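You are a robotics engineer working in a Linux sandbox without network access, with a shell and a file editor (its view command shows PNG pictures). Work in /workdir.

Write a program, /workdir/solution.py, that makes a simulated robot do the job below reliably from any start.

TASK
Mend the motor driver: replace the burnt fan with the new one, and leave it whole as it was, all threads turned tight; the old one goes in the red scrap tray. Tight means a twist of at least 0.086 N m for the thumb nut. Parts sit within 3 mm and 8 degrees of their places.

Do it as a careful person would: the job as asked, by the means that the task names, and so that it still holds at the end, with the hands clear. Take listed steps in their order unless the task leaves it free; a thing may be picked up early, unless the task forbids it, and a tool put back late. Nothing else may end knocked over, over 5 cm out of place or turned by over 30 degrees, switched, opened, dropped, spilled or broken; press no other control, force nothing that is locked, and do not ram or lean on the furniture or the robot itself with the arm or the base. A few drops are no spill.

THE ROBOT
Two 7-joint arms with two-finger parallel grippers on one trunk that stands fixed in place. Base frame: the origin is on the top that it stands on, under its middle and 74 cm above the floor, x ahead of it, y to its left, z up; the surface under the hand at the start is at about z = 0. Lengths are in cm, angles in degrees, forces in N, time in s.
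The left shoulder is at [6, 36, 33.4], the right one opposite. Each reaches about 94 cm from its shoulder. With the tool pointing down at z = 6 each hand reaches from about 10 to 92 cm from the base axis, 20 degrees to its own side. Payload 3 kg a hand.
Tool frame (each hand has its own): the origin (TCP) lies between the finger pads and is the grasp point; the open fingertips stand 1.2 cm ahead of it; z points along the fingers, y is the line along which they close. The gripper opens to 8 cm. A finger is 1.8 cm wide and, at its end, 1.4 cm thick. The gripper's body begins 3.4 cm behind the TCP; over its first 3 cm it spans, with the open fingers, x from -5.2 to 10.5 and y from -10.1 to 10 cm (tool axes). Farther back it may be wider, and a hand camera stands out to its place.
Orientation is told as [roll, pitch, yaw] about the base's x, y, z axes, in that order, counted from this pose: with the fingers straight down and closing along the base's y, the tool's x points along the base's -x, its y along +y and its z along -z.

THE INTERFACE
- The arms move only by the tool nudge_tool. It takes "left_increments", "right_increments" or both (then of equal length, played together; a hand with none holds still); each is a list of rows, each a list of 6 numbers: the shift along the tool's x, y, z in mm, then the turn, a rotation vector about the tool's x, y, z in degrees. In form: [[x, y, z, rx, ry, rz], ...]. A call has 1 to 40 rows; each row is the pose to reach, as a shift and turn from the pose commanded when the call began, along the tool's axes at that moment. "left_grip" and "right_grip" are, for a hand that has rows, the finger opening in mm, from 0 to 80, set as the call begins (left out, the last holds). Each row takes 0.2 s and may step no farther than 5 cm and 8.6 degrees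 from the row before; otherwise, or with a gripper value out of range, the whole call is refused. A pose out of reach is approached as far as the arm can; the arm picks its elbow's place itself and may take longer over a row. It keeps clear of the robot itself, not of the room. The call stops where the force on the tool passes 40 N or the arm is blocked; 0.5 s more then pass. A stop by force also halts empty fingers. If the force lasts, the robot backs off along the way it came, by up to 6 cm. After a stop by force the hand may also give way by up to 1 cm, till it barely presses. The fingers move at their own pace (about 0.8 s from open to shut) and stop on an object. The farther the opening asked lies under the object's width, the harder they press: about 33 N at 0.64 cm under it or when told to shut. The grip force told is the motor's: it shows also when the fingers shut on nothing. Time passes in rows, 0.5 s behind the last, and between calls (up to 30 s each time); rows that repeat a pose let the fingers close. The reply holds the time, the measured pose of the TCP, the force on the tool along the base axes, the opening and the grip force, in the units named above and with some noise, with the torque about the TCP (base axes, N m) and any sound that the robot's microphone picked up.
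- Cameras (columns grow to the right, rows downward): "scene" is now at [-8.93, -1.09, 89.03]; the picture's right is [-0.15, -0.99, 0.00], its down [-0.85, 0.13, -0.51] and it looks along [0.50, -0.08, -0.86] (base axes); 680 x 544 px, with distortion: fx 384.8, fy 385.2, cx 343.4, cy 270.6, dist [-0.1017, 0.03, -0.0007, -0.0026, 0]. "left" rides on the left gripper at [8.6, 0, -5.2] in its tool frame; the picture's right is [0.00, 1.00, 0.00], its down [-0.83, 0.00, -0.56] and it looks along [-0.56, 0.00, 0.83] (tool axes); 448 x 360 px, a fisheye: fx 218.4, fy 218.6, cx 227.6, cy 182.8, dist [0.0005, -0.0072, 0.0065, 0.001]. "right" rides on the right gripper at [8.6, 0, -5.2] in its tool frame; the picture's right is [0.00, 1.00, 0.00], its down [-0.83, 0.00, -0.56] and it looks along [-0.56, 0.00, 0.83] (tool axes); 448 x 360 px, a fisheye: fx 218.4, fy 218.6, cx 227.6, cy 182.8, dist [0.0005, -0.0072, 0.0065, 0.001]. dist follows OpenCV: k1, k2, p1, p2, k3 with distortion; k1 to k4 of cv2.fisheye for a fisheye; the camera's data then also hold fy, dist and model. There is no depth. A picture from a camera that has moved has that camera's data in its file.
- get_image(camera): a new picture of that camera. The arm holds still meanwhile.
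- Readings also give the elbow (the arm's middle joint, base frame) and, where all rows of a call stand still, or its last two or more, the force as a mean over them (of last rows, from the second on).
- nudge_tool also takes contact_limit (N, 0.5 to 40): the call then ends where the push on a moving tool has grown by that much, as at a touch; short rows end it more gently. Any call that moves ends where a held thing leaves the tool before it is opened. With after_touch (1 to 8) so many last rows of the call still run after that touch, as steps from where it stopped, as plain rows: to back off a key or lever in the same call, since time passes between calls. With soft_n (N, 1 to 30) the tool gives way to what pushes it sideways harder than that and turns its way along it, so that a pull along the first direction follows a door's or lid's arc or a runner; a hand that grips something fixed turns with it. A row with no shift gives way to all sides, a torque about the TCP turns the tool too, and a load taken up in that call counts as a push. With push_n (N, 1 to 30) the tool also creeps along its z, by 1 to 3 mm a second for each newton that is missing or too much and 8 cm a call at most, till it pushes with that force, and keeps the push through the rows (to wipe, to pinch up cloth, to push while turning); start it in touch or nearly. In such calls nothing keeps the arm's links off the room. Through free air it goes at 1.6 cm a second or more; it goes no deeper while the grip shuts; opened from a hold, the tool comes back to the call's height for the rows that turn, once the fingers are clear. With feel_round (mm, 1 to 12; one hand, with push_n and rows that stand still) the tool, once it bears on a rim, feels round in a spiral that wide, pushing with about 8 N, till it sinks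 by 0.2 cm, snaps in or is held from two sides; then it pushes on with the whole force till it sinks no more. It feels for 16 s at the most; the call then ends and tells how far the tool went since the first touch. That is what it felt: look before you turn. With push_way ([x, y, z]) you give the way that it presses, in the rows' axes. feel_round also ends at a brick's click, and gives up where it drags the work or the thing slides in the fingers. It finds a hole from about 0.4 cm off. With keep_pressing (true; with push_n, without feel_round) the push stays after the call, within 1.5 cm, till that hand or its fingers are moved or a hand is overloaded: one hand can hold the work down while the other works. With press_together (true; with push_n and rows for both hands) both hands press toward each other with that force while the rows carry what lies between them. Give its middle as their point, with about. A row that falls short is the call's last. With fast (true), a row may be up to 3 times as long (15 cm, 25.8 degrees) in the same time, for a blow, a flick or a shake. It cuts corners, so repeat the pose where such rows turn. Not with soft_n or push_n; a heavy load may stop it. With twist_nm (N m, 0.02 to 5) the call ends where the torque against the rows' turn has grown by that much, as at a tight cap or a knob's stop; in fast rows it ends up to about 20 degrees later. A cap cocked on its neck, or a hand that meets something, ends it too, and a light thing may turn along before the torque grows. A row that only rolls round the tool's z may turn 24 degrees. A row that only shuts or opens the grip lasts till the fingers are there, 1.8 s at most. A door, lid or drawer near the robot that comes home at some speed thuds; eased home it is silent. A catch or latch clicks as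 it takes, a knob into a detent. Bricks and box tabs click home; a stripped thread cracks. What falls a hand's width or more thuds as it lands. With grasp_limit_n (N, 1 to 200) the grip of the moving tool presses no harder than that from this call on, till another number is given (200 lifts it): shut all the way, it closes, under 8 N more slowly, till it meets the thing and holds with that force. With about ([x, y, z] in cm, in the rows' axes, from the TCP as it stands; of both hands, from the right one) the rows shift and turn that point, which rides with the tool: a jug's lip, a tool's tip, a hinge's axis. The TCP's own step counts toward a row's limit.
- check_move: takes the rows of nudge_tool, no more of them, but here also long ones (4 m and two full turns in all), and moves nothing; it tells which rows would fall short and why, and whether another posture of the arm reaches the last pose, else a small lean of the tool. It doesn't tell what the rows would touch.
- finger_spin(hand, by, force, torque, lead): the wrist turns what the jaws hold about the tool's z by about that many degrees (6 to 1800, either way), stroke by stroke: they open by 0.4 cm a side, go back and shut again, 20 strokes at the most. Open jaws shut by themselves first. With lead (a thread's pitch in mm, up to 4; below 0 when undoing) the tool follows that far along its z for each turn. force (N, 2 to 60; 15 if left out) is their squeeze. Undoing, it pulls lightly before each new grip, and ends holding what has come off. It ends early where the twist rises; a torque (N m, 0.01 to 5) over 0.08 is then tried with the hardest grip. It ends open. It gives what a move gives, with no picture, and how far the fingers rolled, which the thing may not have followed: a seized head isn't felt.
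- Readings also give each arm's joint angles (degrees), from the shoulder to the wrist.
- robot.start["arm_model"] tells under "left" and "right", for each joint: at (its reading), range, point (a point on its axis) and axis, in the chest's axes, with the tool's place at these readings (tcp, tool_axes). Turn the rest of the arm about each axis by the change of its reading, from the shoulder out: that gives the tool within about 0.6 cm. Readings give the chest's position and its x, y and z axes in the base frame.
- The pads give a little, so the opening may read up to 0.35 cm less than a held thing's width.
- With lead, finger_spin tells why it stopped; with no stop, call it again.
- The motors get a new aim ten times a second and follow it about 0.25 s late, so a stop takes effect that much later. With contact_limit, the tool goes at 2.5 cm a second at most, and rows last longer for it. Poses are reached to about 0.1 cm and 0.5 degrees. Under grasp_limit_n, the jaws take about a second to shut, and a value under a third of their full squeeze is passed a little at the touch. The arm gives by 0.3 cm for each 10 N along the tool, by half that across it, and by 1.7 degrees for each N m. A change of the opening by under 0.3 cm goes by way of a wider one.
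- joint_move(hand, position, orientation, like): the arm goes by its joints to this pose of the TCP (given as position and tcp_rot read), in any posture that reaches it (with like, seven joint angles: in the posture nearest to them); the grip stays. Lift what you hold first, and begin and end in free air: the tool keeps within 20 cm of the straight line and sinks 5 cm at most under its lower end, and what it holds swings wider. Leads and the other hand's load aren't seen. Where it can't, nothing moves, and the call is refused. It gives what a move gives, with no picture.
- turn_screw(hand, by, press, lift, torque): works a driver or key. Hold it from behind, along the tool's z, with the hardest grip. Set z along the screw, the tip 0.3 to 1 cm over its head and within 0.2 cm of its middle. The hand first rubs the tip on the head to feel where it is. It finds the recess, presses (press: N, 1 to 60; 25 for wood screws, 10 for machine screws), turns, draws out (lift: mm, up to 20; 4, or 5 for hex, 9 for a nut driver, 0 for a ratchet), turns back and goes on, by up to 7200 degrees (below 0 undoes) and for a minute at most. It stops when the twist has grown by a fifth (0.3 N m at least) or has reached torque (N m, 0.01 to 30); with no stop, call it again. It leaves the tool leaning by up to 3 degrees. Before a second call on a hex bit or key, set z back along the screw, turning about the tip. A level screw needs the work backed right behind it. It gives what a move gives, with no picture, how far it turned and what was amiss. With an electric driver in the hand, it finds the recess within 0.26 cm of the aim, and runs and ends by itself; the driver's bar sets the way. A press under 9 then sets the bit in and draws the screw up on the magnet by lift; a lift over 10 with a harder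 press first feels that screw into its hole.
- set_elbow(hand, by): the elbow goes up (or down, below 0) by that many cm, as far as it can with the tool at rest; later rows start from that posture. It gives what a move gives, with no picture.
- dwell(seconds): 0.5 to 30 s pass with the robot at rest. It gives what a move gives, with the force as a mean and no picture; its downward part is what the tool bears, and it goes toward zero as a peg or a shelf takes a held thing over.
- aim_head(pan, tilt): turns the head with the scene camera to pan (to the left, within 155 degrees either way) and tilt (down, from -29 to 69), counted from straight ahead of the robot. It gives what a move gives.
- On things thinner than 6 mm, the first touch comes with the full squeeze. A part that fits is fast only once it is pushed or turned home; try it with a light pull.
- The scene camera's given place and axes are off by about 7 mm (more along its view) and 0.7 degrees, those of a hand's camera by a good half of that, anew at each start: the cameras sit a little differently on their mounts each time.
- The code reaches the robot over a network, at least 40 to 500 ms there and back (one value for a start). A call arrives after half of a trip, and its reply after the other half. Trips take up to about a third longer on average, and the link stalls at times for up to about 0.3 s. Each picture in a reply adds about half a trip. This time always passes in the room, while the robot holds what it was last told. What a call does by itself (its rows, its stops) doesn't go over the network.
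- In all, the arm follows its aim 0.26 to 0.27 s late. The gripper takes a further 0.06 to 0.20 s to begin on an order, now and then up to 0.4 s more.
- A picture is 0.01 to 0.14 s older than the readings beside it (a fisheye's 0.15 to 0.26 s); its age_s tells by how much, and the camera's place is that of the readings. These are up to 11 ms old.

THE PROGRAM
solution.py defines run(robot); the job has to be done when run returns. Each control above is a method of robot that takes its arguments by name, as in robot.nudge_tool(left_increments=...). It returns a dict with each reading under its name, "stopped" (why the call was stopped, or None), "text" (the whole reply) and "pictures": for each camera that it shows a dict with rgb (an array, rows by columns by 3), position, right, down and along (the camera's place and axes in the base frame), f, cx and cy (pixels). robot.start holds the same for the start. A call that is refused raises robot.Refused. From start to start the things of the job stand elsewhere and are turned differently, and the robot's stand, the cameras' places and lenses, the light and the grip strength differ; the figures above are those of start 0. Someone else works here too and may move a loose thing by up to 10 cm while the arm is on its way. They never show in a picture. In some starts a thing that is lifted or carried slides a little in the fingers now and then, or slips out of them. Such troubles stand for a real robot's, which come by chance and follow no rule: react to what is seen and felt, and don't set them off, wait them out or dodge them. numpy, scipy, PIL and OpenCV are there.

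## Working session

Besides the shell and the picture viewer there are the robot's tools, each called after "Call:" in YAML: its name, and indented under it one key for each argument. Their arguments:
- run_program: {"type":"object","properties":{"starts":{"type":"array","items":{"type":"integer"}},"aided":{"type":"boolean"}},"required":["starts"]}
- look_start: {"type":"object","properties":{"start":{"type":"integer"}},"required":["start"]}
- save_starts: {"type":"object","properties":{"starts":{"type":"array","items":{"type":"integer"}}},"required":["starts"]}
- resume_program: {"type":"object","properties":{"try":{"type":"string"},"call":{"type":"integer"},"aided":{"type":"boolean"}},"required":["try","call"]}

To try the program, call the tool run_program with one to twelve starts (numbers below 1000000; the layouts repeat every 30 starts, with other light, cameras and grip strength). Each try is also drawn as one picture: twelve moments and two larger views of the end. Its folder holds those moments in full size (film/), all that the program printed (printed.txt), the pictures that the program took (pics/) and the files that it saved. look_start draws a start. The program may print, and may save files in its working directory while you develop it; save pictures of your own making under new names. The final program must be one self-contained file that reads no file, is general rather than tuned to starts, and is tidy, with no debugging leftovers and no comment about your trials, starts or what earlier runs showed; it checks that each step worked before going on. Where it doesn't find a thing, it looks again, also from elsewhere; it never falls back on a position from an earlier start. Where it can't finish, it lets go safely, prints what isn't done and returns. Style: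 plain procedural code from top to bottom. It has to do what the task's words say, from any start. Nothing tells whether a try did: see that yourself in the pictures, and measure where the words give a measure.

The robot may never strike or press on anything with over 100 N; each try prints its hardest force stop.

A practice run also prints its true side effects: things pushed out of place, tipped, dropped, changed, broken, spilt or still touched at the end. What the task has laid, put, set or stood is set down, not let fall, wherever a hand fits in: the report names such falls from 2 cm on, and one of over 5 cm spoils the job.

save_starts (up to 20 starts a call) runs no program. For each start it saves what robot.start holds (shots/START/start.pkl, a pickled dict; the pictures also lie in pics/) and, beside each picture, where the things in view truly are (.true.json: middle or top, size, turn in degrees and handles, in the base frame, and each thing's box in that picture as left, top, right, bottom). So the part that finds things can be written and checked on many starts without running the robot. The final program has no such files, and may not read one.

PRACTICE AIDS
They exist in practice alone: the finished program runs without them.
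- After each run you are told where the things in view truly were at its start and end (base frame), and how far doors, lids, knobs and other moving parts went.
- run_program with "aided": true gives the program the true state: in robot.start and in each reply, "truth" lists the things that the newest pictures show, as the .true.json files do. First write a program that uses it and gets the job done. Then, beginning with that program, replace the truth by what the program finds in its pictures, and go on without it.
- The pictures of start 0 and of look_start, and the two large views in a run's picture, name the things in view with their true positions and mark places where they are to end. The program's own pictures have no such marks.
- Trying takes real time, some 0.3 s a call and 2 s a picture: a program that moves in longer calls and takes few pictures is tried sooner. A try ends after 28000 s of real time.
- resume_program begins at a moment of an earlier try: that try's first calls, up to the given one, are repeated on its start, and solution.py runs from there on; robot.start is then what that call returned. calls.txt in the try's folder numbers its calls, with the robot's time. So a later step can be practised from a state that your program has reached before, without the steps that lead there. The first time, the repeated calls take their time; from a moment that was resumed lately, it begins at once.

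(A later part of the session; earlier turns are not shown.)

```bash
cd /workdir && grep -v '^ *$' runs/017_start0/printed.txt | cut -c1-190 | sed -n '95,400p'
```

```text
   480   is_bare pic guard [32.0,14.0,0.0,-0.36,0.0,0.0] -> True 
   483   travel left [32.0,14.0,3.39,-0.36,0.3,0.1] -> None at [31.99,14.0,3.36,-0.4,0.2,0.0] gap 4.89 F[-0.3, 0.6, 0.3] T0.0 
   484   picture 18 left fan guard (32.0, 14.0, 2.4) y-90.0 t0
   484   follow_slide pic -> None [0.01,-0.01,-1.4,0.0,-0.3,-0.1]
   486   glide left [32.0,14.0,1.9,-0.36,0.3,0.1] touch=4 -> True at [32.0,14.04,1.9,-0.4,0.2,0.0] gap 4.89 F[0.5, 0.9, 0.0] T0.0 
   488   glide left [32.0,14.0,0.8,-0.36,0.3,0.1] 0.08 2.50 -> False at [32.03,14.06,1.46,-0.4,0.2,0.0] gap 4.89 F[-0.6, -1.2, 0.4] T0.02 stopped in row 8 (left hand): the force on the tool 
   489   set_grip left 5.99 -> None at [32.04,13.99,1.4,-0.4,0.7,0.1] gap 5.99 F[-0.7, 0.3, -0.2] T-0.03 
   491   glide left [32.04,13.99,4.4,-0.4,0.7,0.1] touch=15 -> True at [32.05,13.97,4.43,-0.4,0.7,0.1] gap 5.99 F[0.2, -0.4, -0.1] T-0.01 
   492   travel left [32.05,13.97,13.0,-0.4,0.7,0.1] -> None at [32.07,13.99,13.03,-0.4,0.7,0.1] gap 5.99 F[-0.7, 0.6, -0.2] T0.02 
   493   picture 19 left fan guard (32.0, 14.1, 0.5) y-90.0 t0
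   493   spotted pic guard 0.15 -> [32.05,14.04,0.0,-0.15,-0.0,0.0] 
   495  travel left [31.65,-0.72,13.0,-0.36,0.0,-0.0] -> None at [31.66,-0.8,13.02,-0.3,0.1,0.2] gap 5.99 F[0.7, -0.5, 0.0] T0.01 
   496  picture 20 left 
   496  aligned_by_lid pic [27.03,-3.69,-0.0,-0.36,0.0,-0.0] -> [27.03,-3.7,-0.0,-0.32,0.0,-0.0] 
   496  is_seated pic filter -> True 
   498  set_grip left 6.20 -> None at [31.69,-0.73,13.04,-0.2,0.0,0.0] gap 6.22 F[0.0, -0.6, 0.7] T0.0 
   499  travel left [27.03,-3.7,13.0,-0.32,0.0,-0.0] -> None at [27.03,-3.71,13.03,-0.2,-0.1,0.1] gap 6.22 F[-0.8, -0.1, -0.7] T-0.01 
   502  settle left [27.03,-3.7,9.6,-0.32,0.0,-0.0] -> None at [27.0,-3.72,9.77,-0.2,0.0,0.0] gap 6.22 F[0.2, 0.2, -0.4] T0.03 
   504  glide left [27.03,-3.7,8.4,-0.32,0.0,-0.0] 0.30 4 -> True at [27.02,-3.74,8.43,-0.2,0.0,0.0] gap 6.22 F[0.4, -0.1, -0.7] T0.03 
   505  set_grip left 0 -> None at [27.01,-3.73,8.42,-0.2,0.0,0.0] gap 4.93 F[-0.6, 0.3, -0.3] T-0.04 
   505  take_hold left filter [27.03,-3.7,7.0,-0.32,0.0,-0.0] -> None [0.02,0.0,-1.42,-0.0,0.0,-0.0]
   509  glide left [27.01,-3.73,12.52,-0.2,0.0,0.0] 0.30 12 -> True at [27.08,-3.64,12.48,-0.2,0.0,0.0] gap 4.93 F[-1.3, -0.3, -0.2] T0.05 
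   509  > put_down 
   509   resting_place filter () -> [14.0,-10.0,0.0,-0.32,0.0,0.0] 
   510   travel left [13.98,-10.0,13.0,-0.32,-0.0,0.0] -> None at [13.91,-10.01,12.95,-0.3,0.0,0.0] gap 4.93 F[0.4, 0.2, 0.8] T0.0 
   512   picture 21 left dust filter (14.0, -10.0, 12.0) y-90.0 t0; burnt fan (26.6, -3.8, 6.0) y-90.0 t0
   512   follow_slide pic -> None [-0.0,-0.0,-1.36,-0.0,0.0,0.0]
   512   is_bare pic filter [14.0,-10.0,0.0,-0.32,0.0,0.0] -> True 
   513   travel left [14.0,-10.0,3.36,-0.32,-0.0,-0.0] -> None at [13.96,-10.02,3.35,-0.3,0.0,0.0] gap 4.93 F[-0.3, 0.4, 1.0] T0.0 
   514   picture 22 left dust filter (14.0, -10.0, 2.4) y-90.0 t0
   514   follow_slide pic -> None [-0.01,-0.0,-1.36,-0.0,0.0,0.0]
   516   glide left [14.01,-10.0,1.86,-0.32,-0.0,-0.0] touch=4 -> True at [14.0,-9.93,1.79,-0.2,0.0,-0.1] gap 4.93 F[0.6, 0.4, -0.1] T-0.02 
   518   glide left [14.01,-10.0,0.76,-0.32,-0.0,-0.0] 0.08 2.50 -> False at [14.05,-10.02,1.42,-0.2,0.0,0.0] gap 4.93 F[-0.6, -0.3, 0.1] T0.02 stopped in row 8 (left hand): the force on the
   519   set_grip left 6.03 -> None at [14.04,-10.02,1.41,-0.5,0.0,0.0] gap 5.98 F[0.0, -0.1, -0.9] T0.02 
   521   glide left [14.04,-10.02,4.41,-0.5,0.0,0.0] touch=15 -> True at [14.01,-10.06,4.34,-0.5,0.0,0.0] gap 5.98 F[0.1, -0.2, 0.0] T0.02 
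   522   travel left [14.01,-10.06,13.0,-0.5,0.0,0.0] -> None at [14.06,-10.05,12.98,-0.5,0.0,-0.1] gap 5.98 F[-0.8, 0.4, 0.1] T0.02 
   523   picture 23 left dust filter (14.1, -10.0, 0.5) y-91.0 t0
   523   spotted pic filter 0.15 -> [14.04,-10.04,-0.0,-0.52,0.0,-0.0] 
   525  travel left [31.65,-0.73,13.0,-0.32,0.0,-0.0] -> None at [31.71,-0.69,13.02,-0.6,0.1,-0.1] gap 5.98 F[0.2, -0.2, 0.7] T0.02 
   526  picture 24 left 
   526  aligned_by_lid pic [27.03,-3.7,-0.0,-0.32,0.0,-0.0] -> [27.03,-3.7,-0.0,-0.27,0.0,-0.0] 
   526  is_seated pic burnt fan -> True 
   528  set_grip left 6.20 -> None at [31.65,-0.74,13.0,-0.5,0.0,0.0] gap 6.25 F[0.2, -0.4, -0.6] T-0.01 
   529  travel left [27.03,-3.7,13.0,-0.27,0.0,-0.0] -> None at [27.03,-3.74,12.97,-0.5,-0.1,0.1] gap 6.25 F[0.7, -0.2, -0.3] T0.01 
   532  settle left [27.03,-3.7,9.0,-0.27,0.0,-0.0] -> None at [27.06,-3.69,9.0,-0.5,0.0,0.0] gap 6.25 F[0.2, -0.4, 0.7] T-0.02 
   534  glide left [27.03,-3.7,6.7,-0.27,0.0,-0.0] 0.30 4 -> True at [27.0,-3.81,6.68,0.0,0.0,0.1] gap 6.25 F[-0.3, -0.1, 0.0] T0.01 
   536  set_grip left 0 -> None at [27.01,-3.75,6.68,-0.1,0.0,0.0] gap 4.93 F[0.0, -1.3, 1.0] T-0.02 
   536  take_hold left burnt fan [27.03,-3.7,5.0,-0.27,0.0,-0.0] -> None [0.02,0.0,-1.68,-0.0,0.0,-0.0]
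   540  glide left [27.01,-3.75,12.78,-0.1,0.0,0.0] 0.30 12 -> True at [27.06,-3.72,12.81,-0.1,0.0,0.0] gap 4.93 F[0.5, 0.0, -0.5] T-0.03 
   540  > put_down 
   540   resting_place burnt fan () -> [26.13,-28.79,0.4,6.23,0.0,-0.0] 
   543   travel left [26.1,-28.79,13.0,6.23,-0.0,0.0] -> None at [26.06,-28.77,13.01,6.1,0.2,0.1] gap 4.93 F[-0.5, 0.3, -0.3] T-0.03 
   544   picture 25 left burnt fan (25.7, -28.8, 12.4) y-84.0 t0
   544   follow_slide pic -> None [0.01,-0.0,-1.65,-0.0,0.0,0.0]
   544   tray_seen pic scrap tray -> True [26.1,-28.93,0.0,6.38,-0.0,0.0]
   546   travel left [26.1,-28.92,5.25,6.38,-0.0,-0.0] -> None at [26.11,-28.91,5.23,6.5,-0.1,-0.1] gap 4.93 F[0.3, 0.7, 0.1] T-0.01 
   547   picture 26 left burnt fan (25.7, -29.0, 4.6) y-84.0 t0
   547   follow_slide pic -> None [0.02,-0.0,-1.65,-0.0,0.0,0.0]
   549   glide left [26.09,-28.93,2.55,6.38,-0.0,-0.0] touch=4 -> True at [26.09,-28.94,2.49,6.4,0.0,0.0] gap 4.93 F[0.1, -0.3, -0.1] T-0.03 
   551   glide left [26.09,-28.93,1.45,6.38,-0.0,-0.0] 0.08 2.50 -> False at [26.13,-29.02,2.07,6.4,0.0,0.0] gap 4.93 F[0.0, 0.0, 0.7] T0.0 stopped in row 9 (left hand): the force on the too
   552   set_grip left 6.03 -> None at [26.12,-28.97,2.06,6.4,0.0,0.0] gap 6.06 F[-0.3, 1.1, -0.5] T0.01 
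   554   glide left [26.12,-28.97,5.06,6.4,0.0,0.0] touch=15 -> True at [26.04,-28.96,5.06,6.4,0.0,0.1] gap 6.06 F[0.5, 0.0, -0.9] T0.01 
   556   travel left [26.04,-28.96,13.0,6.4,0.0,0.1] -> None at [26.07,-28.93,13.0,6.4,0.0,-0.1] gap 6.06 F[0.5, -0.1, -0.3] T-0.01 
   557   picture 27 left burnt fan (25.7, -29.0, 1.4) y-84.0 t0
   557   spotted pic burnt fan 0.15 -> [26.12,-28.96,0.4,6.36,0.0,0.0] 
   557  > pick_up new fan
   557   best_grip new fan () -> (left [-0.41,0.0,2.55,180.0,15.0,0.0] 6.20) 
   561   travel left [21.93,11.64,13.0,-38.7,15.0,0.0] -> None at [21.87,11.7,13.0,-38.7,14.8,-0.0] gap 6.06 F[-0.2, 0.0, 1.5] T0.0 
   562   set_grip left 6.20 -> None at [21.86,11.61,12.99,-38.6,14.9,0.0] gap 6.25 F[0.3, 0.2, -0.6] T0.03 
   564   picture 28 left 
   564   tray_seen pic spares tray -> True [25.46,25.4,0.0,25.47,-0.0,0.0]
   564   spotted pic new fan 0.15 -> [21.57,12.01,-0.0,140.56,0.0,-0.0] 
   564   best_grip new fan () -> (left [-0.41,0.0,2.55,180.0,15.0,0.0] 6.20) 
   567   travel left [21.89,11.74,5.35,-39.44,15.0,0.0] -> None at [21.95,11.76,5.33,-39.3,15.3,0.0] gap 6.25 F[-1.2, -0.5, -0.4] T-0.01 
   568   picture 29 left 
   570   settle left [21.93,11.73,4.85,-39.34,15.0,0.0] -> None at [21.96,11.73,4.99,-39.2,15.2,-0.0] gap 6.25 F[-0.3, -0.5, 0.5] T0.04 
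   572   glide left [21.93,11.73,2.55,-39.34,15.0,0.0] 0.30 4 -> True at [21.83,11.78,2.61,-39.2,14.9,0.3] gap 6.25 F[-0.3, -0.1, -0.1] T0.01 
   574   set_grip left 0 -> None at [21.85,11.78,2.64,-39.6,14.6,-0.1] gap 4.90 F[0.7, -0.6, 1.4] T-0.04 
   574   take_hold left new fan [21.61,11.99,-0.0,140.66,0.0,-0.0] -> None [0.36,0.0,-2.64,179.98,14.6,-0.1]
   576   glide left [21.85,11.78,5.64,-39.6,14.6,-0.1] touch=15 -> True at [21.95,11.7,5.56,-39.5,14.6,-0.2] gap 4.90 F[0.0, -0.5, -1.1] T0.03 
   576  > put_down 
   576   resting_place new fan () -> [40.0,24.0,0.0,89.73,0.0,0.0] 
   579   travel left [40.0,23.68,13.0,-90.28,14.6,-0.1] -> None at [40.02,23.66,13.04,-90.0,14.6,-0.3] gap 4.90 F[-0.6, -0.1, -0.9] T-0.01 
   580   picture 30 left new fan (40.0, 23.6, 11.4) y0.0 t1
   580   follow_slide pic -> None [0.37,-0.01,-2.61,179.98,14.6,-0.1]
   580   is_bare pic new fan [40.0,24.0,0.0,-90.28,0.0,0.0] -> False 
   580   resting_place new fan (([40.0,24.0,0.0,89.73,0.0,0.0] 6.00 360)) -> [46.0,26.0,0.0,89.73,0.0,0.0] 
   582   travel left [46.01,25.7,13.0,-90.28,14.6,-0.1] -> None at [46.07,25.73,12.93,-90.1,14.6,-0.1] gap 4.90 F[0.3, -0.1, 0.2] T0.0 
   583   picture 31 left new fan (46.0, 25.6, 11.3) y0.0 t1
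   583   follow_slide pic -> None [0.37,-0.01,-2.61,179.98,14.6,-0.1]
   583   is_bare pic new fan [46.0,26.0,0.0,-90.28,0.0,0.0] -> False 
   583   resting_place new fan (([40.0,24.0,0.0,89.73,0.0,0.0] 6.00 360) ([46.0,26.0,0.0,89.73,0.0,0.0] 6.00 360)) -> [40.0,30.0,0.0,89.73,0.0,0.0] 
   586   travel left [40.01,29.7,13.0,-90.28,14.6,-0.1] -> None at [40.0,29.71,13.0,-90.0,14.5,-0.1] gap 4.90 F[1.3, 0.4, -0.9] T0.0 
   587   picture 32 left new fan (40.0, 29.6, 11.4) y0.0 t1
   587   follow_slide pic -> None [0.37,-0.01,-2.61,179.98,14.6,-0.1]
   587   is_bare pic new fan [40.0,30.0,0.0,-90.28,0.0,0.0] -> False 
   587   resting_place new fan (([40.0,24.0,0.0,89.73,0.0,0.0] 6.00 360) ([46.0,26.0,0.0,89.73,0.0,0.0] 6.00 360) ([40.0,30.0,0.0,89.73,0.0,0.0] 6.00 360)) -> [46.0,32.0,0.0,89.73,0.0,0.0] 
   590   swing said heard: thud / stopped (left hand): the held thing left the tool; the commanded pose is now the measured one
   590   travel left [46.01,31.7,13.0,-90.28,14.6,-0.1] -> None at [46.0,31.71,13.02,-90.2,14.4,-0.3] gap 0.00 F[-0.3, -0.4, -0.3] T-0.02 heard: thud / stopped (left hand): the held thing le
   591   picture 33 left new fan (45.3, 31.0, 1.0) y-1.0 t0
   591   ! follow_slide pic the new fan has slipped out of the fingers
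   591   ! put_down  the new fan has slipped out of the fingers
Trying again: the new fan has slipped out of the fingers.
   591  > pick_up new fan
   591   > search new fan
   595    travel left [10.0,78.0,48.0,90.0,0.0,0.0] -> None at [9.99,78.04,48.03,90.1,-0.1,0.2] gap 0.00 F[-0.2, -0.3, -0.7] T0.01 
   596    picture 34 scene 
   596    spotted pic new fan 0.35 -> [45.27,31.08,-0.0,88.96,0.0,0.0] 
   596   best_grip new fan () -> (left [0.0,0.0,1.7,0.0,0.0,0.0] 6.20) 
   606   travel left [45.27,31.08,13.0,88.96,0.0,0.0] -> None at [45.32,31.03,12.99,89.0,-0.1,0.1] gap 0.00 F[0.1, 0.6, -0.5] T0.0 
   607   set_grip left 6.20 -> None at [45.32,31.05,12.98,89.0,0.0,0.1] gap 6.22 F[0.5, -0.4, 0.5] T0.01 
   608   picture 35 left 
   608   spotted pic new fan 0.15 -> [45.33,31.36,-0.0,89.04,-0.0,0.0] 
   608   best_grip new fan () -> (left [0.0,0.0,1.7,0.0,0.0,0.0] 6.20) 
   611   travel left [45.33,31.36,4.5,89.04,-0.0,0.0] -> None at [45.33,31.33,4.49,89.0,0.0,0.1] gap 6.22 F[-0.3, 0.9, 0.1] T0.04 
   612   picture 36 left 
   615   settle left [45.33,31.42,4.0,89.1,0.0,0.0] -> None at [45.33,31.43,4.13,89.0,0.0,0.1] gap 6.22 F[0.3, 0.0, 0.2] T0.01 
   618   glide left [45.33,31.42,1.7,89.1,0.0,0.0] 0.30 4 -> True at [45.4,31.35,1.69,89.0,0.0,0.1] gap 6.22 F[0.5, 0.5, 0.7] T0.01 
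   619   set_grip left 0 -> None at [45.37,31.44,1.69,89.0,0.0,0.0] gap 4.93 F[0.1, 0.9, -0.1] T0.03 
   619   take_hold left new fan [45.33,31.42,0.0,89.1,0.0,0.0] -> None [-0.03,0.0,-1.69,0.0,0.0,0.0]
   621   glide left [45.37,31.44,4.69,89.0,0.0,0.0] touch=15 -> True at [45.25,31.35,4.75,89.0,0.0,0.1] gap 4.93 F[-0.7, 0.1, -0.8] T0.03 
   621  > slip_over_studs new fan
   628   travel left [31.65,-0.73,13.0,-0.27,0.0,-0.0] -> None at [31.68,-0.76,13.0,-0.2,-0.3,-0.1] gap 4.93 F[0.5, -0.9, -0.1] T-0.01 
   629   picture 37 left new fan (31.3, -0.8, 12.3) y-90.0 t0
   629   aligned_by_lid pic [27.03,-3.7,-0.0,-0.27,0.0,-0.0] -> [27.05,-3.7,-0.0,-0.35,0.0,-0.0] 
   629   follow_slide pic -> None [0.04,-0.01,-1.68,-0.0,-0.0,0.0]
   630   travel left [27.01,-3.69,13.13,-0.35,0.0,-0.0] -> None at [27.0,-3.68,13.08,-0.6,-0.2,0.0] gap 4.93 F[0.3, 0.6, 0.3] T-0.02 
   631   picture 38 left new fan (26.6, -3.7, 12.4) y-90.0 t0
   631   follow_slide pic -> None [0.04,-0.01,-1.67,-0.0,-0.0,0.0]
   633   settle left [27.02,-3.69,11.52,-0.35,0.0,-0.0] -> None at [26.99,-3.71,11.65,-0.5,-0.2,-0.0] gap 4.93 F[0.0, 0.1, -0.2] T-0.02 
   638   press 22 4 -> 6.61 at [27.0,-3.74,8.28,-0.5,-0.2,-0.1] gap 4.93 F[-0.8, 0.0, -0.1] T-0.04 
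   642   press 15 8 -> 5.02 at [27.06,-3.73,6.69,-0.5,-0.1,0.0] gap 4.93 F[-1.3, 1.7, 7.8] T-0.02 
   644  set_grip left 6.03 -> None at [27.07,-3.73,6.69,-0.5,-0.1,0.0] gap 6.06 F[0.0, -0.2, 1.4] T0.02 
   646  glide left [27.07,-3.73,9.69,-0.5,-0.1,0.0] touch=15 -> True at [26.96,-3.72,9.46,-0.5,-0.2,-0.0] gap 6.06 F[-0.6, 0.8, 0.5] T-0.01 
   649  travel left [31.67,-0.72,13.0,-0.35,0.0,-0.0] -> None at [31.66,-0.74,13.03,-0.5,-0.1,0.0] gap 6.06 F[0.3, -0.7, 0.3] T0.01 
   650  picture 39 left new fan (26.7, -3.7, 6.0) y-90.0 t0
   650  aligned_by_lid pic [27.05,-3.7,-0.0,-0.35,0.0,-0.0] -> [27.03,-3.7,-0.0,-0.33,0.0,-0.0] 
   650  is_seated pic new fan -> True 
   650  > pick_up filter
   650   best_grip filter () -> (left [0.0,0.0,1.4,0.0,0.0,0.0] 6.20) 
   656   travel left [14.04,-10.04,13.0,-0.52,0.0,-0.0] -> None at [14.03,-10.07,13.02,-0.5,-0.1,0.0] gap 6.06 F[-0.1, 0.0, 0.4] T0.01 
   657   set_grip left 6.20 -> None at [14.03,-10.05,12.99,-0.5,-0.2,-0.0] gap 6.24 F[-0.4, 0.7, 0.4] T0.0 
   658   picture 40 left 
   658   spotted pic filter 0.15 -> [14.05,-10.04,-0.0,-0.6,0.0,-0.0] 
   658   best_grip filter () -> (left [0.0,0.0,1.4,0.0,0.0,0.0] 6.20) 
   660   travel left [14.05,-10.04,3.1,-0.6,0.0,-0.0] -> None at [14.0,-10.05,3.08,-0.5,-0.1,0.0] gap 6.24 F[0.1, -0.8, 0.8] T0.0 
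   661   picture 41 left 
   667   settle left [14.05,-10.04,2.6,-0.57,0.0,-0.0] -> None at [14.01,-10.04,2.61,-0.5,-0.1,0.0] gap 6.24 F[-0.3, 0.2, 0.2] T-0.02 
   668   glide left [14.05,-10.04,1.4,-0.57,0.0,-0.0] 0.30 4 -> True at [14.08,-9.97,1.39,-0.5,-0.1,0.0] gap 6.24 F[0.1, -0.2, 0.9] T0.0 
   670   set_grip left 0 -> None at [14.08,-9.97,1.4,-0.5,-0.1,0.0] gap 4.91 F[-0.5, -0.1, -0.1] T-0.02 
   670   take_hold left filter [14.05,-10.04,0.0,-0.57,0.0,-0.0] -> None [-0.03,0.0,-1.4,-0.0,0.1,-0.0]
   672   glide left [14.08,-9.97,4.4,-0.5,-0.1,0.0] touch=15 -> True at [14.14,-10.02,4.47,-0.5,-0.2,-0.0] gap 4.88 F[-0.2, 0.3, -0.9] T-0.02 
   672  > slip_over_studs filter
   678   travel left [31.64,-0.73,13.0,-0.33,0.0,-0.0] -> None at [31.67,-0.74,13.01,-0.5,-0.2,-0.0] gap 4.88 F[0.1, -0.3, 0.0] T-0.02 
   679   picture 42 left dust filter (31.7, -0.7, 11.7) y-90.0 t0
   679   aligned_by_lid pic [27.03,-3.7,-0.0,-0.33,0.0,-0.0] -> [27.02,-3.72,-0.0,-0.38,0.0,-0.0] 
   679   follow_slide pic -> None [-0.02,-0.01,-1.76,-0.0,0.1,0.0]
   681   travel left [27.05,-3.71,13.21,-0.38,-0.1,-0.0] -> None at [27.01,-3.72,13.22,-0.5,-0.2,-0.0] gap 4.88 F[-0.2, 0.1, 0.1] T0.04 
   682   picture 43 left dust filter (27.0, -3.7, 11.8) y-90.0 t0
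   682   follow_slide pic -> None [-0.03,-0.01,-1.76,-0.0,0.1,0.0]
   683   settle left [27.05,-3.71,11.61,-0.38,-0.1,-0.0] -> None at [27.04,-3.7,11.58,-0.5,-0.2,-0.0] gap 4.88 F[-0.3, 0.2, -0.6] T0.02 
   687   press 15 4 -> 7.53 at [27.06,-3.71,9.29,-0.5,-0.2,-0.0] gap 4.88 F[0.1, -0.8, 0.2] T-0.03 
   690   press 15 8 -> 7.03 at [27.1,-3.76,8.79,-0.5,-0.1,0.1] gap 4.88 F[-0.7, 1.7, 7.6] T0.02 
   692  set_grip left 6.01 -> None at [27.1,-3.75,8.78,-0.5,-0.1,0.1] gap 5.95 F[-0.7, 0.2, 0.5] T-0.01 
   694  glide left [27.1,-3.75,11.78,-0.5,-0.1,0.1] touch=15 -> True at [27.07,-3.66,11.57,-0.5,-0.1,0.1] gap 5.95 F[0.6, 0.5, 0.4] T0.0 
   695  travel left [31.64,-0.75,13.0,-0.38,0.0,-0.0] -> None at [31.6,-0.73,13.04,-0.5,0.0,0.0] gap 5.95 F[0.4, 0.2, -0.2] T0.01 
   696  picture 44 left dust filter (27.1, -3.8, 7.5) y-90.0 t0
   696  aligned_by_lid pic [27.02,-3.72,-0.0,-0.38,0.0,-0.0] -> [27.01,-3.69,-0.0,-0.38,0.0,-0.0] 
   696  is_seated pic filter -> True 
   696  > pick_up guard
   696   best_grip guard () -> (left [0.0,0.0,1.4,0.0,0.0,0.0] 6.20) 
   698   travel left [32.05,14.04,13.0,-0.15,-0.0,0.0] -> None at [32.06,14.08,13.05,-0.1,-0.2,-0.1] gap 5.95 F[0.0, 0.5, -0.6] T0.0 
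   700   set_grip left 6.20 -> None at [32.06,14.07,13.04,-0.1,-0.2,0.0] gap 6.22 F[0.3, -0.3, -0.7] T-0.01 
   700   picture 45 left 
   700   tray_seen pic spares tray -> True [25.5,25.39,0.0,25.48,-0.0,0.0]
   700   spotted pic guard 0.15 -> [32.03,14.04,0.0,-0.12,-0.0,-0.0] 
   700   best_grip guard () -> (left [0.0,0.0,1.4,0.0,0.0,0.0] 6.20) 
   703   travel left [32.03,14.04,3.1,-0.12,-0.0,-0.0] -> None at [32.0,14.0,3.06,-0.2,-0.1,0.0] gap 6.22 F[-0.7, -1.2, -0.4] T-0.01 
   704   picture 46 left 
   706   settle left [32.05,14.03,2.6,-0.14,-0.0,0.0] -> None at [32.02,14.04,2.59,-0.1,0.0,0.1] gap 6.22 F[0.0, 0.0, -0.1] T0.02 
   708   glide left [32.05,14.03,1.4,-0.14,-0.0,0.0] 0.30 4 -> True at [32.1,13.98,1.42,-0.1,0.0,0.1] gap 6.22 F[-0.2, -0.1, 0.2] T-0.04 
   709   set_grip left 0 -> None at [32.13,14.0,1.37,-0.1,-0.1,-0.0] gap 4.90 F[-0.1, 0.1, 0.3] T0.01 
   709   take_hold left guard [32.05,14.03,0.0,-0.14,-0.0,0.0] -> None [-0.08,0.0,-1.37,-0.0,0.1,0.0]
   711   glide left [32.13,14.0,4.37,-0.1,-0.1,-0.0] touch=15 -> True at [32.05,14.02,4.46,-0.1,-0.1,-0.0] gap 4.90 F[1.4, 0.0, -0.8] T0.03 
   711  > slip_over_studs guard
   716   travel left [31.63,-0.72,13.0,-0.38,0.0,-0.0] -> None at [31.6,-0.7,13.03,-0.3,0.1,-0.1] gap 4.90 F[0.1, 0.5, 0.2] T0.04 
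   716   picture 47 left fan guard (31.6, -0.7, 12.1) y-90.0 t0
   716   aligned_by_lid pic [27.01,-3.69,-0.0,-0.38,0.0,-0.0] -> [27.02,-3.71,-0.0,-0.3,0.0,-0.0] 
   716   follow_slide pic -> None [-0.08,-0.0,-1.31,-0.0,0.1,0.0]
   718   travel left [27.1,-3.7,12.76,-0.3,-0.1,-0.0] -> None at [27.1,-3.68,12.73,-0.3,0.0,-0.1] gap 4.90 F[0.1, 0.6, -0.3] T-0.02 
   719   picture 48 left fan guard (27.0, -3.7, 11.9) y-90.0 t0
   719   follow_slide pic -> None [-0.1,-0.0,-1.3,-0.0,0.1,0.0]
   720   settle left [27.11,-3.7,11.15,-0.3,-0.1,-0.0] -> None at [27.09,-3.69,11.12,-0.3,-0.1,0.1] gap 4.90 F[-0.3, -0.3, -0.6] T0.02 
   723   press 11 4 -> 8.18 at [27.13,-3.72,9.48,-0.4,-0.2,0.0] gap 4.90 F[0.9, 0.1, 0.2] T0.0 
   727   press 15 8 -> 7.94 at [27.16,-3.76,9.24,-0.4,-0.1,-0.1] gap 4.90 F[-2.0, 0.6, 7.0] T0.04 
   728  set_grip left 6.00 -> None at [27.16,-3.76,9.23,-0.4,-0.1,0.1] gap 6.04 F[0.0, 0.2, 0.0] T0.03 
   730  glide left [27.16,-3.76,12.23,-0.4,-0.1,0.1] touch=15 -> True at [27.14,-3.71,11.84,-0.4,-0.1,-0.0] gap 6.04 F[0.8, 0.2, -0.1] T-0.05 
   731  travel left [31.64,-0.73,13.0,-0.3,0.0,-0.0] -> None at [31.66,-0.72,13.03,-0.4,-0.1,-0.1] gap 6.04 F[0.1, 0.3, 0.1] T-0.03 
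   732  picture 49 left fan guard (27.1, -3.8, 8.4) y-90.0 t0
   732  aligned_by_lid pic [27.02,-3.71,-0.0,-0.3,0.0,-0.0] -> [27.04,-3.71,-0.0,-0.35,0.0,-0.0] 
   732  is_seated pic guard -> True 
   732  > pick_up far nut
   732   best_grip far nut () -> (left [0.0,0.0,1.45,-75.0,0.0,0.0] 3.20) 
   736   travel left [20.06,-13.89,13.0,17.71,0.0,-0.0] -> None at [20.09,-13.91,12.96,17.7,-0.2,0.1] gap 6.04 F[-0.8, 0.0, -0.6] T0.0 
   737   set_grip left 3.20 -> None at [20.07,-13.89,12.95,17.7,-0.2,0.1] gap 3.23 F[0.6, -0.2, 0.1] T0.02 
   738   picture 50 left 
   738   spotted pic far nut 0.15 -> [20.04,-13.87,-0.0,88.98,0.0,0.0] 
   738   best_grip far nut () -> (left [0.0,0.0,1.45,-75.0,0.0,0.0] 3.20) 
   742   travel left [20.04,-13.87,3.65,13.98,0.0,-0.0] -> None at [20.03,-13.88,3.66,14.1,0.1,0.1] gap 3.23 F[0.2, -0.5, 0.3] T0.0 
   743   picture 51 left 
   744   settle left [20.04,-13.87,3.15,13.98,0.0,-0.0] -> None at [20.07,-13.89,3.15,14.1,0.0,0.0] gap 3.23 F[0.1, 0.1, 0.0] T0.03 
   745   glide left [20.04,-13.87,1.45,13.98,0.0,-0.0] 0.30 4 -> True at [19.96,-13.88,1.47,14.1,0.0,0.0] gap 3.23 F[-0.3, 0.0, -1.2] T-0.01 
   747   set_grip left 0 -> None at [19.96,-13.87,1.46,13.8,0.0,0.0] gap 1.91 F[-0.6, -0.2, -0.5] T0.0 
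   747   take_hold left far nut [20.04,-13.87,-0.0,88.98,0.0,0.0] -> None [0.08,0.0,-1.46,0.0,0.0,-0.0]
   749   glide left [19.96,-13.87,4.46,13.8,0.0,0.0] touch=15 -> True at [19.95,-13.88,4.44,13.8,0.0,0.0] gap 1.91 F[0.5, -0.1, -0.4] T-0.01 
   749  > slip_over_studs far nut
   752   travel left [31.65,-0.74,13.0,-0.35,0.0,-0.0] -> None at [31.66,-0.73,12.99,-0.1,0.1,0.0] gap 1.91 F[0.4, 0.7, -0.5] T0.02 
   754   picture 52 left thumb nut (31.8, -0.7, 12.2) y-16.0 t0
   754   aligned_by_lid pic [27.04,-3.71,-0.0,-0.35,0.0,-0.0] -> [27.02,-3.72,-0.0,-0.37,0.0,-0.0] 
   754   follow_slide pic -> None [0.07,-0.01,-1.45,-0.0,0.0,-0.0]
   755   travel left [28.94,-5.72,12.9,-0.37,0.0,-0.0] -> None at [28.89,-5.74,12.87,-0.5,0.0,-0.1] gap 1.91 F[-0.3, -0.8, 0.5] T-0.02 
   756   picture 53 left thumb nut (29.0, -5.7, 12.1) y-17.0 t0
   756   follow_slide pic -> None [0.06,-0.01,-1.46,-0.0,0.0,0.0]
   757   settle left [28.95,-5.72,11.31,-0.37,-0.0,-0.0] -> None at [28.93,-5.72,11.31,-0.5,0.1,-0.1] gap 1.91 F[0.3, 0.1, -0.3] T-0.02 
   760   press 8 4 -> 9.20 at [28.91,-5.7,10.66,-0.5,0.0,-0.1] gap 1.91 F[-0.6, 1.3, 3.0] T-0.03 
   760  > tighten far nut
   822   spin 1800 force=20 torque=0.12 ->  at [29.01,-5.69,10.51,68.3,0.0,-0.3] gap 3.17 F[0.0, 0.2, 0.2] T-0.02 fingers rolled: 1190.0 / strokes: 7
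   881   spin 1800 force=20 torque=0.12 ->  at [29.19,-5.56,10.43,67.8,0.1,-0.5] gap 3.16 F[-0.1, 0.1, -0.5] T0.03 fingers rolled: 900.0 / strokes: 6
   904   spin 1800 force=20 torque=0.12 -> the twist at the wrist rose to the torque asked for at [29.15,-5.61,10.45,-152.6,0.5,0.2] gap 3.17 F[-0.6, -0.8, 0.1] T-0.02 fingers rolled: 86.0 /
   906  glide left [29.15,-5.61,13.0,-152.6,0.5,0.2] touch=15 -> True at [29.09,-5.67,13.02,-152.6,0.5,0.3] gap 3.17 F[-0.7, 0.0, 0.1] T-0.03 
   906  > pick_up near nut
   906   best_grip near nut () -> (left [0.0,0.0,1.45,0.0,0.0,0.0] 3.20) 
   913   travel left [26.0,-13.92,13.0,90.12,-0.0,-0.0] -> None at [26.02,-13.95,13.02,90.3,-0.2,0.1] gap 3.17 F[-0.1, -0.2, -0.1] T-0.01 
   914   set_grip left 3.20 -> None at [25.98,-13.95,13.02,90.3,-0.2,0.1] gap 3.17 F[-0.1, -0.1, -0.2] T0.02 
   915   picture 54 left new fan (26.8, -3.7, 6.0) y-89.0 t0; dust filter (27.2, -3.7, 7.4) y-89.0 t0; fan guard (27.2, -3.7, 8.3) y-89.0 t0; thumb nut (29.2, -5.6, 9.5) y-47.0 t0; motor dri
   915   tray_seen pic scrap tray -> True [26.23,-28.95,0.0,6.33,0.0,0.0]
   915   spotted pic near nut 0.15 -> [25.99,-13.9,-0.0,92.39,-0.0,-0.0] 
   915   best_grip near nut () -> (left [0.0,0.0,1.45,0.0,0.0,0.0] 3.20) 
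   918   travel left [25.99,-13.9,3.65,92.39,-0.0,-0.0] -> None at [25.96,-13.87,3.63,92.5,0.0,-0.2] gap 3.17 F[-0.7, 0.5, -0.7] T0.02 
   919   picture 55 left 
   921   settle left [26.0,-13.86,3.15,92.39,-0.0,-0.0] -> None at [25.99,-13.84,3.27,92.5,0.1,-0.2] gap 3.17 F[-1.2, 0.0, 0.2] T0.02 
   923   glide left [26.0,-13.86,1.45,92.39,-0.0,-0.0] 0.30 4 -> True at [25.99,-13.91,1.5,92.5,-0.1,0.3] gap 3.17 F[0.4, -0.3, -0.3] T0.02 
   925   set_grip left 0 -> None at [25.98,-13.91,1.49,92.5,-0.1,0.3] gap 1.93 F[-0.2, -0.5, -0.7] T0.04 
   925   take_hold left near nut [26.0,-13.86,-0.0,92.39,-0.0,-0.0] -> None [0.05,0.0,-1.49,-0.0,0.1,-0.3]
   926   glide left [25.98,-13.91,4.49,92.5,-0.1,0.3] touch=15 -> True at [25.98,-13.9,4.43,92.5,-0.1,0.4] gap 1.93 F[-0.3, -0.5, -0.6] T-0.02 
   926  > slip_over_studs near nut
   936   travel left [31.64,-0.75,13.0,-0.37,0.0,-0.0] -> None at [31.68,-0.76,12.99,-0.7,0.0,0.0] gap 1.93 F[-0.3, 0.2, 0.8] T-0.01 
   937   picture 56 left thumb nut (31.7, -0.7, 12.2) y-99.0 t0
   937   aligned_by_lid pic [27.02,-3.72,-0.0,-0.37,0.0,-0.0] -> [27.14,-3.63,-0.0,0.53,0.0,-0.0] 
   937   follow_slide pic -> None [0.03,-0.01,-1.52,-0.0,0.1,-0.3]
   938   travel left [25.09,-1.65,12.97,0.53,-0.1,0.3] -> None at [25.06,-1.7,12.94,0.5,-0.1,0.4] gap 1.93 F[-0.4, -0.6, -0.5] T0.02 
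   939   picture 57 left thumb nut (25.1, -1.6, 12.1) y-98.0 t0
   939   follow_slide pic -> None [0.04,-0.01,-1.53,-0.0,0.1,-0.3]
   946   settle left [25.07,-1.66,11.38,0.53,-0.1,0.3] -> None at [25.12,-1.68,11.53,0.5,-0.1,0.4] gap 1.93 F[0.5, -0.5, -1.0] T0.02 
   948   press 8 4 -> 9.20 at [25.09,-1.63,10.73,0.5,-0.1,0.4] gap 1.89 F[0.1, 2.7, 5.9] T-0.02 
   948  > tighten near nut
  1010   spin 1800 force=20 torque=0.12 ->  at [25.19,-1.62,10.57,99.6,0.4,-0.3] gap 3.13 F[0.4, 0.1, -0.4] T0.01 fingers rolled: 1160.0 / strokes: 7
  1070   spin 1800 force=20 torque=0.12 ->  at [24.37,-1.07,10.46,57.9,-0.1,-0.4] gap 3.13 F[0.1, -0.2, -0.2] T0.02 fingers rolled: 940.0 / strokes: 6
  1093   spin 1800 force=20 torque=0.12 -> the twist at the wrist rose to the torque asked for at [24.4,-1.06,10.42,145.6,0.6,-0.1] gap 3.12 F[-0.3, -0.3, 0.0] T0.03 fingers rolled: 64.0 / s
  1094  glide left [24.4,-1.06,13.0,145.6,0.6,-0.1] touch=15 -> True at [24.52,-1.04,13.0,145.6,0.6,0.0] gap 3.12 F[0.9, -0.2, -0.3] T-0.02 
  1102  travel left [10.0,78.0,48.0,90.0,0.0,0.0] -> None at [9.94,78.01,47.99,90.0,0.1,-0.2] gap 3.12 F[-1.1, 0.5, -0.8] T-0.01 
The driver is mended.
cameras {'left': '[-8.69,0.25,5.39,90.07,-0.31,145.92]', 'right': '[-8.67,-0.0,5.15,89.95,-0.02,145.73]', 'scene': '[0.23,0.41,-0.24,0.0,0.0,0.0]'}
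```

View /workdir/runs/017_start0/film.png

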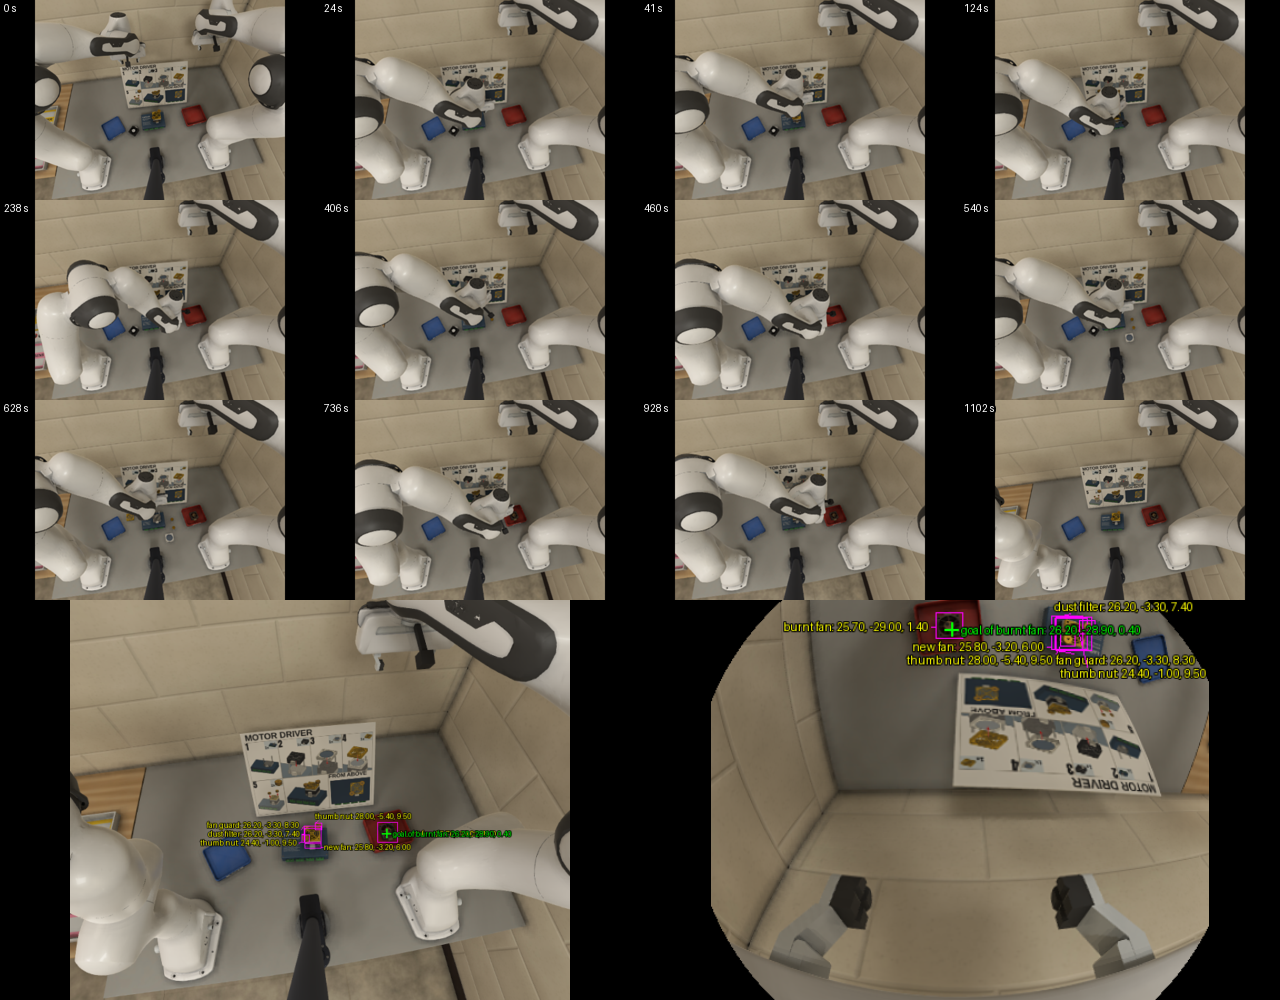

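```bash
cd /workdir && grep -v '^ *$' runs/017_start2/printed.txt | cut -c1-260 | sed -n '1,60p' | grep -v 'resting_place\|no clear way'; grep -v '^ *$' runs/017_start0/printed.txt | grep -n 'spin\|aligned' | cut -c1-300 | head -20
```

```text
     0  > set_up 
     0   survey pic (driver leaflet scrap tray spares tray) -> () 
    12   spotted pic new fan 0.40 -> [34.29,6.35,-0.0,-87.19,0.0,0.0] 
    12   > calibrate left
    19    travel right [42.0,-26.0,54.0,0.0,0.0,0.0] -> None at [41.98,-26.01,54.01,0.0,-0.2,-0.1] gap 7.98 F[-0.6, 0.7, 0.2] T0.02 
    21    travel left [37.67,-9.47,19.0,1.27,0.0,0.0] -> None at [37.63,-9.49,19.01,1.0,-0.1,0.0] gap 8.00 F[-0.6, -0.6, 0.1] T0.02 
    22    picture 1 left new fan (33.5, 7.7, 1.0) y-178.0 t0; dust filter (32.1, -8.7, 7.4) y-90.0 t0; fan guard (32.1, -8.7, 8.3) y-90.0 t0; thumb nut (30.1, -6.7, 9.5) y-90.0 t0; thumb nut (34.1, -10.7, 9.5) y-90.0 t0; burnt fan (31.7, -8.7, 6.0) y-90.0 t0; 
    24    travel left [31.82,-8.7,13.0,0.28,-0.0,-0.0] -> None at [31.84,-8.67,12.96,0.2,0.0,-0.1] gap 8.00 F[-0.2, -0.2, -0.3] T-0.01 
    25    picture 2 left 
    28    travel left [31.83,-10.7,13.0,-89.72,-0.0,0.0] -> None at [31.85,-10.66,12.95,-89.7,0.2,-0.1] gap 8.00 F[0.6, 0.4, 0.5] T0.01 
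    29    picture 3 left 
    33    travel left [31.82,-8.7,13.0,-179.72,0.0,0.0] -> None at [31.76,-8.68,12.97,-179.9,0.2,0.0] gap 8.00 F[-0.3, 0.5, 0.4] T-0.02 
    34    picture 4 left 
    35    travel left [27.22,-8.72,14.0,-179.72,0.0,0.0] -> None at [27.18,-8.71,14.04,-179.7,0.3,0.1] gap 8.00 F[-0.6, -0.5, 0.3] T0.04 
    36    picture 5 left 
    41    travel left [36.42,-8.68,14.0,0.28,-0.0,-0.0] -> None at [36.41,-8.64,13.96,0.5,0.2,-0.0] gap 8.00 F[0.5, 0.3, 0.1] T-0.01 
    42    picture 6 left 
    44    travel left [36.7,-5.68,13.0,0.1,-0.0,-0.0] -> None at [36.73,-5.64,13.02,0.3,0.1,-0.1] gap 8.00 F[1.2, -0.8, 0.8] T0.0 
    45    picture 7 left 
    45   calibrate left -> [32.1,-8.69,-0.0,0.1,-0.0,-0.0] 
    45  > unscrew near nut
    46   travel left [36.7,-5.68,13.0,0.1,-0.0,-0.0] -> None at [36.74,-5.66,13.0,0.3,0.1,0.0] gap 8.00 F[0.1, -0.1, 0.8] T0.0 
    47   picture 8 left 
    47   aligned_by_lid pic [32.1,-8.69,-0.0,0.1,-0.0,-0.0] -> [32.1,-8.69,-0.0,0.08,-0.0,-0.0] 
    48   set_grip left 3.20 -> None at [36.74,-5.66,12.99,0.3,0.1,0.0] gap 3.25 F[-0.6, 0.0, -0.2] T-0.02 
    49   travel left [30.09,-6.69,13.0,0.08,-0.0,-0.0] -> None at [30.05,-6.66,13.02,0.4,0.0,0.0] gap 3.25 F[0.3, 0.8, 0.1] T0.02 
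    50   settle left [30.09,-6.69,11.95,0.08,-0.0,-0.0] -> None at [30.08,-6.71,11.98,0.3,0.1,0.0] gap 3.25 F[0.2, -0.5, 0.1] T-0.02 
    52   glide left [30.09,-6.69,10.25,0.08,-0.0,-0.0] 0.30 4 -> True at [30.12,-6.67,10.09,-0.2,0.1,0.1] gap 3.25 F[-0.4, -0.1, 1.0] T0.04 
   127   spin -1800 force=35 ->  at [30.05,-6.6,10.2,79.5,0.0,0.8] gap 3.15 F[-0.4, -0.2, -0.4] T-0.04 fingers rolled: -980.0 / strokes: 6
   201   spin -1800 force=35 ->  at [30.0,-6.64,10.41,79.2,0.6,0.6] gap 3.15 F[-0.4, 0.3, 0.2] T0.03 fingers rolled: -900.0 / strokes: 6
   232   spin -1800 force=35 -> it has come off its thread and is still held at [30.04,-6.56,10.97,78.9,0.7,0.7] gap 1.98 F[0.0, 0.1, -1.3] T-0.01 fingers rolled: -360.0 / strokes: 3 / stopped: it has come off its thread and is still held
   232   take_hold left near nut [30.02,-6.57,9.52,78.9,0.7,0.7] -> None [-0.0,0.0,-1.45,-0.0,0.0,0.0]
   234  glide left [30.04,-6.56,12.55,78.9,0.7,0.7] 0.30 12 -> True at [30.07,-6.58,12.48,78.9,0.7,0.7] gap 1.98 F[-0.3, -0.1, 0.4] T0.0 
   234  > put_down 
   234   ! put_down  no free place is reached with the near nut
Trying again: no free place is reached with the near nut.
   264  glide left [30.07,-6.58,13.0,78.9,0.7,0.7] touch=15 -> True at [30.01,-6.69,13.07,78.9,0.7,0.7] gap 1.97 F[-0.7, -1.1, 0.2] T0.01 
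   264  > put_down 
24:    47   aligned_by_lid pic [27.1,-3.71,-0.0,0.02,0.0,-0.0] -> [27.1,-3.71,-0.0,0.02,0.0,-0.0] 
29:   124   spin -1800 force=35 ->  at [25.04,-1.73,10.42,39.9,0.5,-0.5] gap 3.13 F[-0.3, 0.2, 0.4] T0.02 fingers rolled: -940.0 / strokes: 6
30:   196   spin -1800 force=35 ->  at [25.03,-1.69,10.57,30.1,-0.1,-0.2] gap 3.14 F[0.0, 0.9, 0.0] T0.05 fingers rolled: -890.0 / strokes: 6
31:   226   spin -1800 force=35 -> it has come off its thread and is still held at [24.99,-1.66,11.08,30.2,-0.3,-0.0] gap 1.95 F[-0.7, -0.7, -1.1] T0.01 fingers rolled: -360.0 / strokes: 3 / stopped: it has come off its thread and is still held
53:   257   aligned_by_lid pic [27.1,-3.71,-0.0,0.02,0.0,-0.0] -> [27.0,-3.66,-0.0,-0.35,0.0,-0.0] 
58:   335   spin -1800 force=35 ->  at [28.97,-5.75,10.43,39.6,0.7,-0.3] gap 3.17 F[0.7, -0.7, -0.4] T0.01 fingers rolled: -940.0 / strokes: 6
59:   406   spin -1800 force=35 ->  at [29.0,-5.72,10.57,40.0,0.5,-0.5] gap 3.17 F[0.8, 0.1, 0.0] T0.02 fingers rolled: -900.0 / strokes: 6
60:   436   spin -1800 force=35 -> it has come off its thread and is still held at [29.02,-5.65,11.13,39.8,0.5,-0.5] gap 1.94 F[1.2, -0.1, -0.2] T-0.02 fingers rolled: -360.0 / strokes: 3 / stopped: it has come off its thread and is still held
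81:   468  aligned_by_lid pic [27.0,-3.66,-0.0,-0.35,0.0,-0.0] -> [27.03,-3.69,-0.0,-0.36,0.0,-0.0] 
108:   496  aligned_by_lid pic [27.03,-3.69,-0.0,-0.36,0.0,-0.0] -> [27.03,-3.7,-0.0,-0.32,0.0,-0.0] 
135:   526  aligned_by_lid pic [27.03,-3.7,-0.0,-0.32,0.0,-0.0] -> [27.03,-3.7,-0.0,-0.27,0.0,-0.0] 
219:   629   aligned_by_lid pic [27.03,-3.7,-0.0,-0.27,0.0,-0.0] -> [27.05,-3.7,-0.0,-0.35,0.0,-0.0] 
231:   650  aligned_by_lid pic [27.05,-3.7,-0.0,-0.35,0.0,-0.0] -> [27.03,-3.7,-0.0,-0.33,0.0,-0.0] 
250:   679   aligned_by_lid pic [27.03,-3.7,-0.0,-0.33,0.0,-0.0] -> [27.02,-3.72,-0.0,-0.38,0.0,-0.0] 
262:   696  aligned_by_lid pic [27.02,-3.72,-0.0,-0.38,0.0,-0.0] -> [27.01,-3.69,-0.0,-0.38,0.0,-0.0] 
282:   716   aligned_by_lid pic [27.01,-3.69,-0.0,-0.38,0.0,-0.0] -> [27.02,-3.71,-0.0,-0.3,0.0,-0.0] 
294:   732  aligned_by_lid pic [27.02,-3.71,-0.0,-0.3,0.0,-0.0] -> [27.04,-3.71,-0.0,-0.35,0.0,-0.0] 
313:   754   aligned_by_lid pic [27.04,-3.71,-0.0,-0.35,0.0,-0.0] -> [27.02,-3.72,-0.0,-0.37,0.0,-0.0] 
321:   822   spin 1800 force=20 torque=0.12 ->  at [29.01,-5.69,10.51,68.3,0.0,-0.3] gap 3.17 F[0.0, 0.2, 0.2] T-0.02 fingers rolled: 1190.0 / strokes: 7
322:   881   spin 1800 force=20 torque=0.12 ->  at [29.19,-5.56,10.43,67.8,0.1,-0.5] gap 3.16 F[-0.1, 0.1, -0.5] T0.03 fingers rolled: 900.0 / strokes: 6
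```

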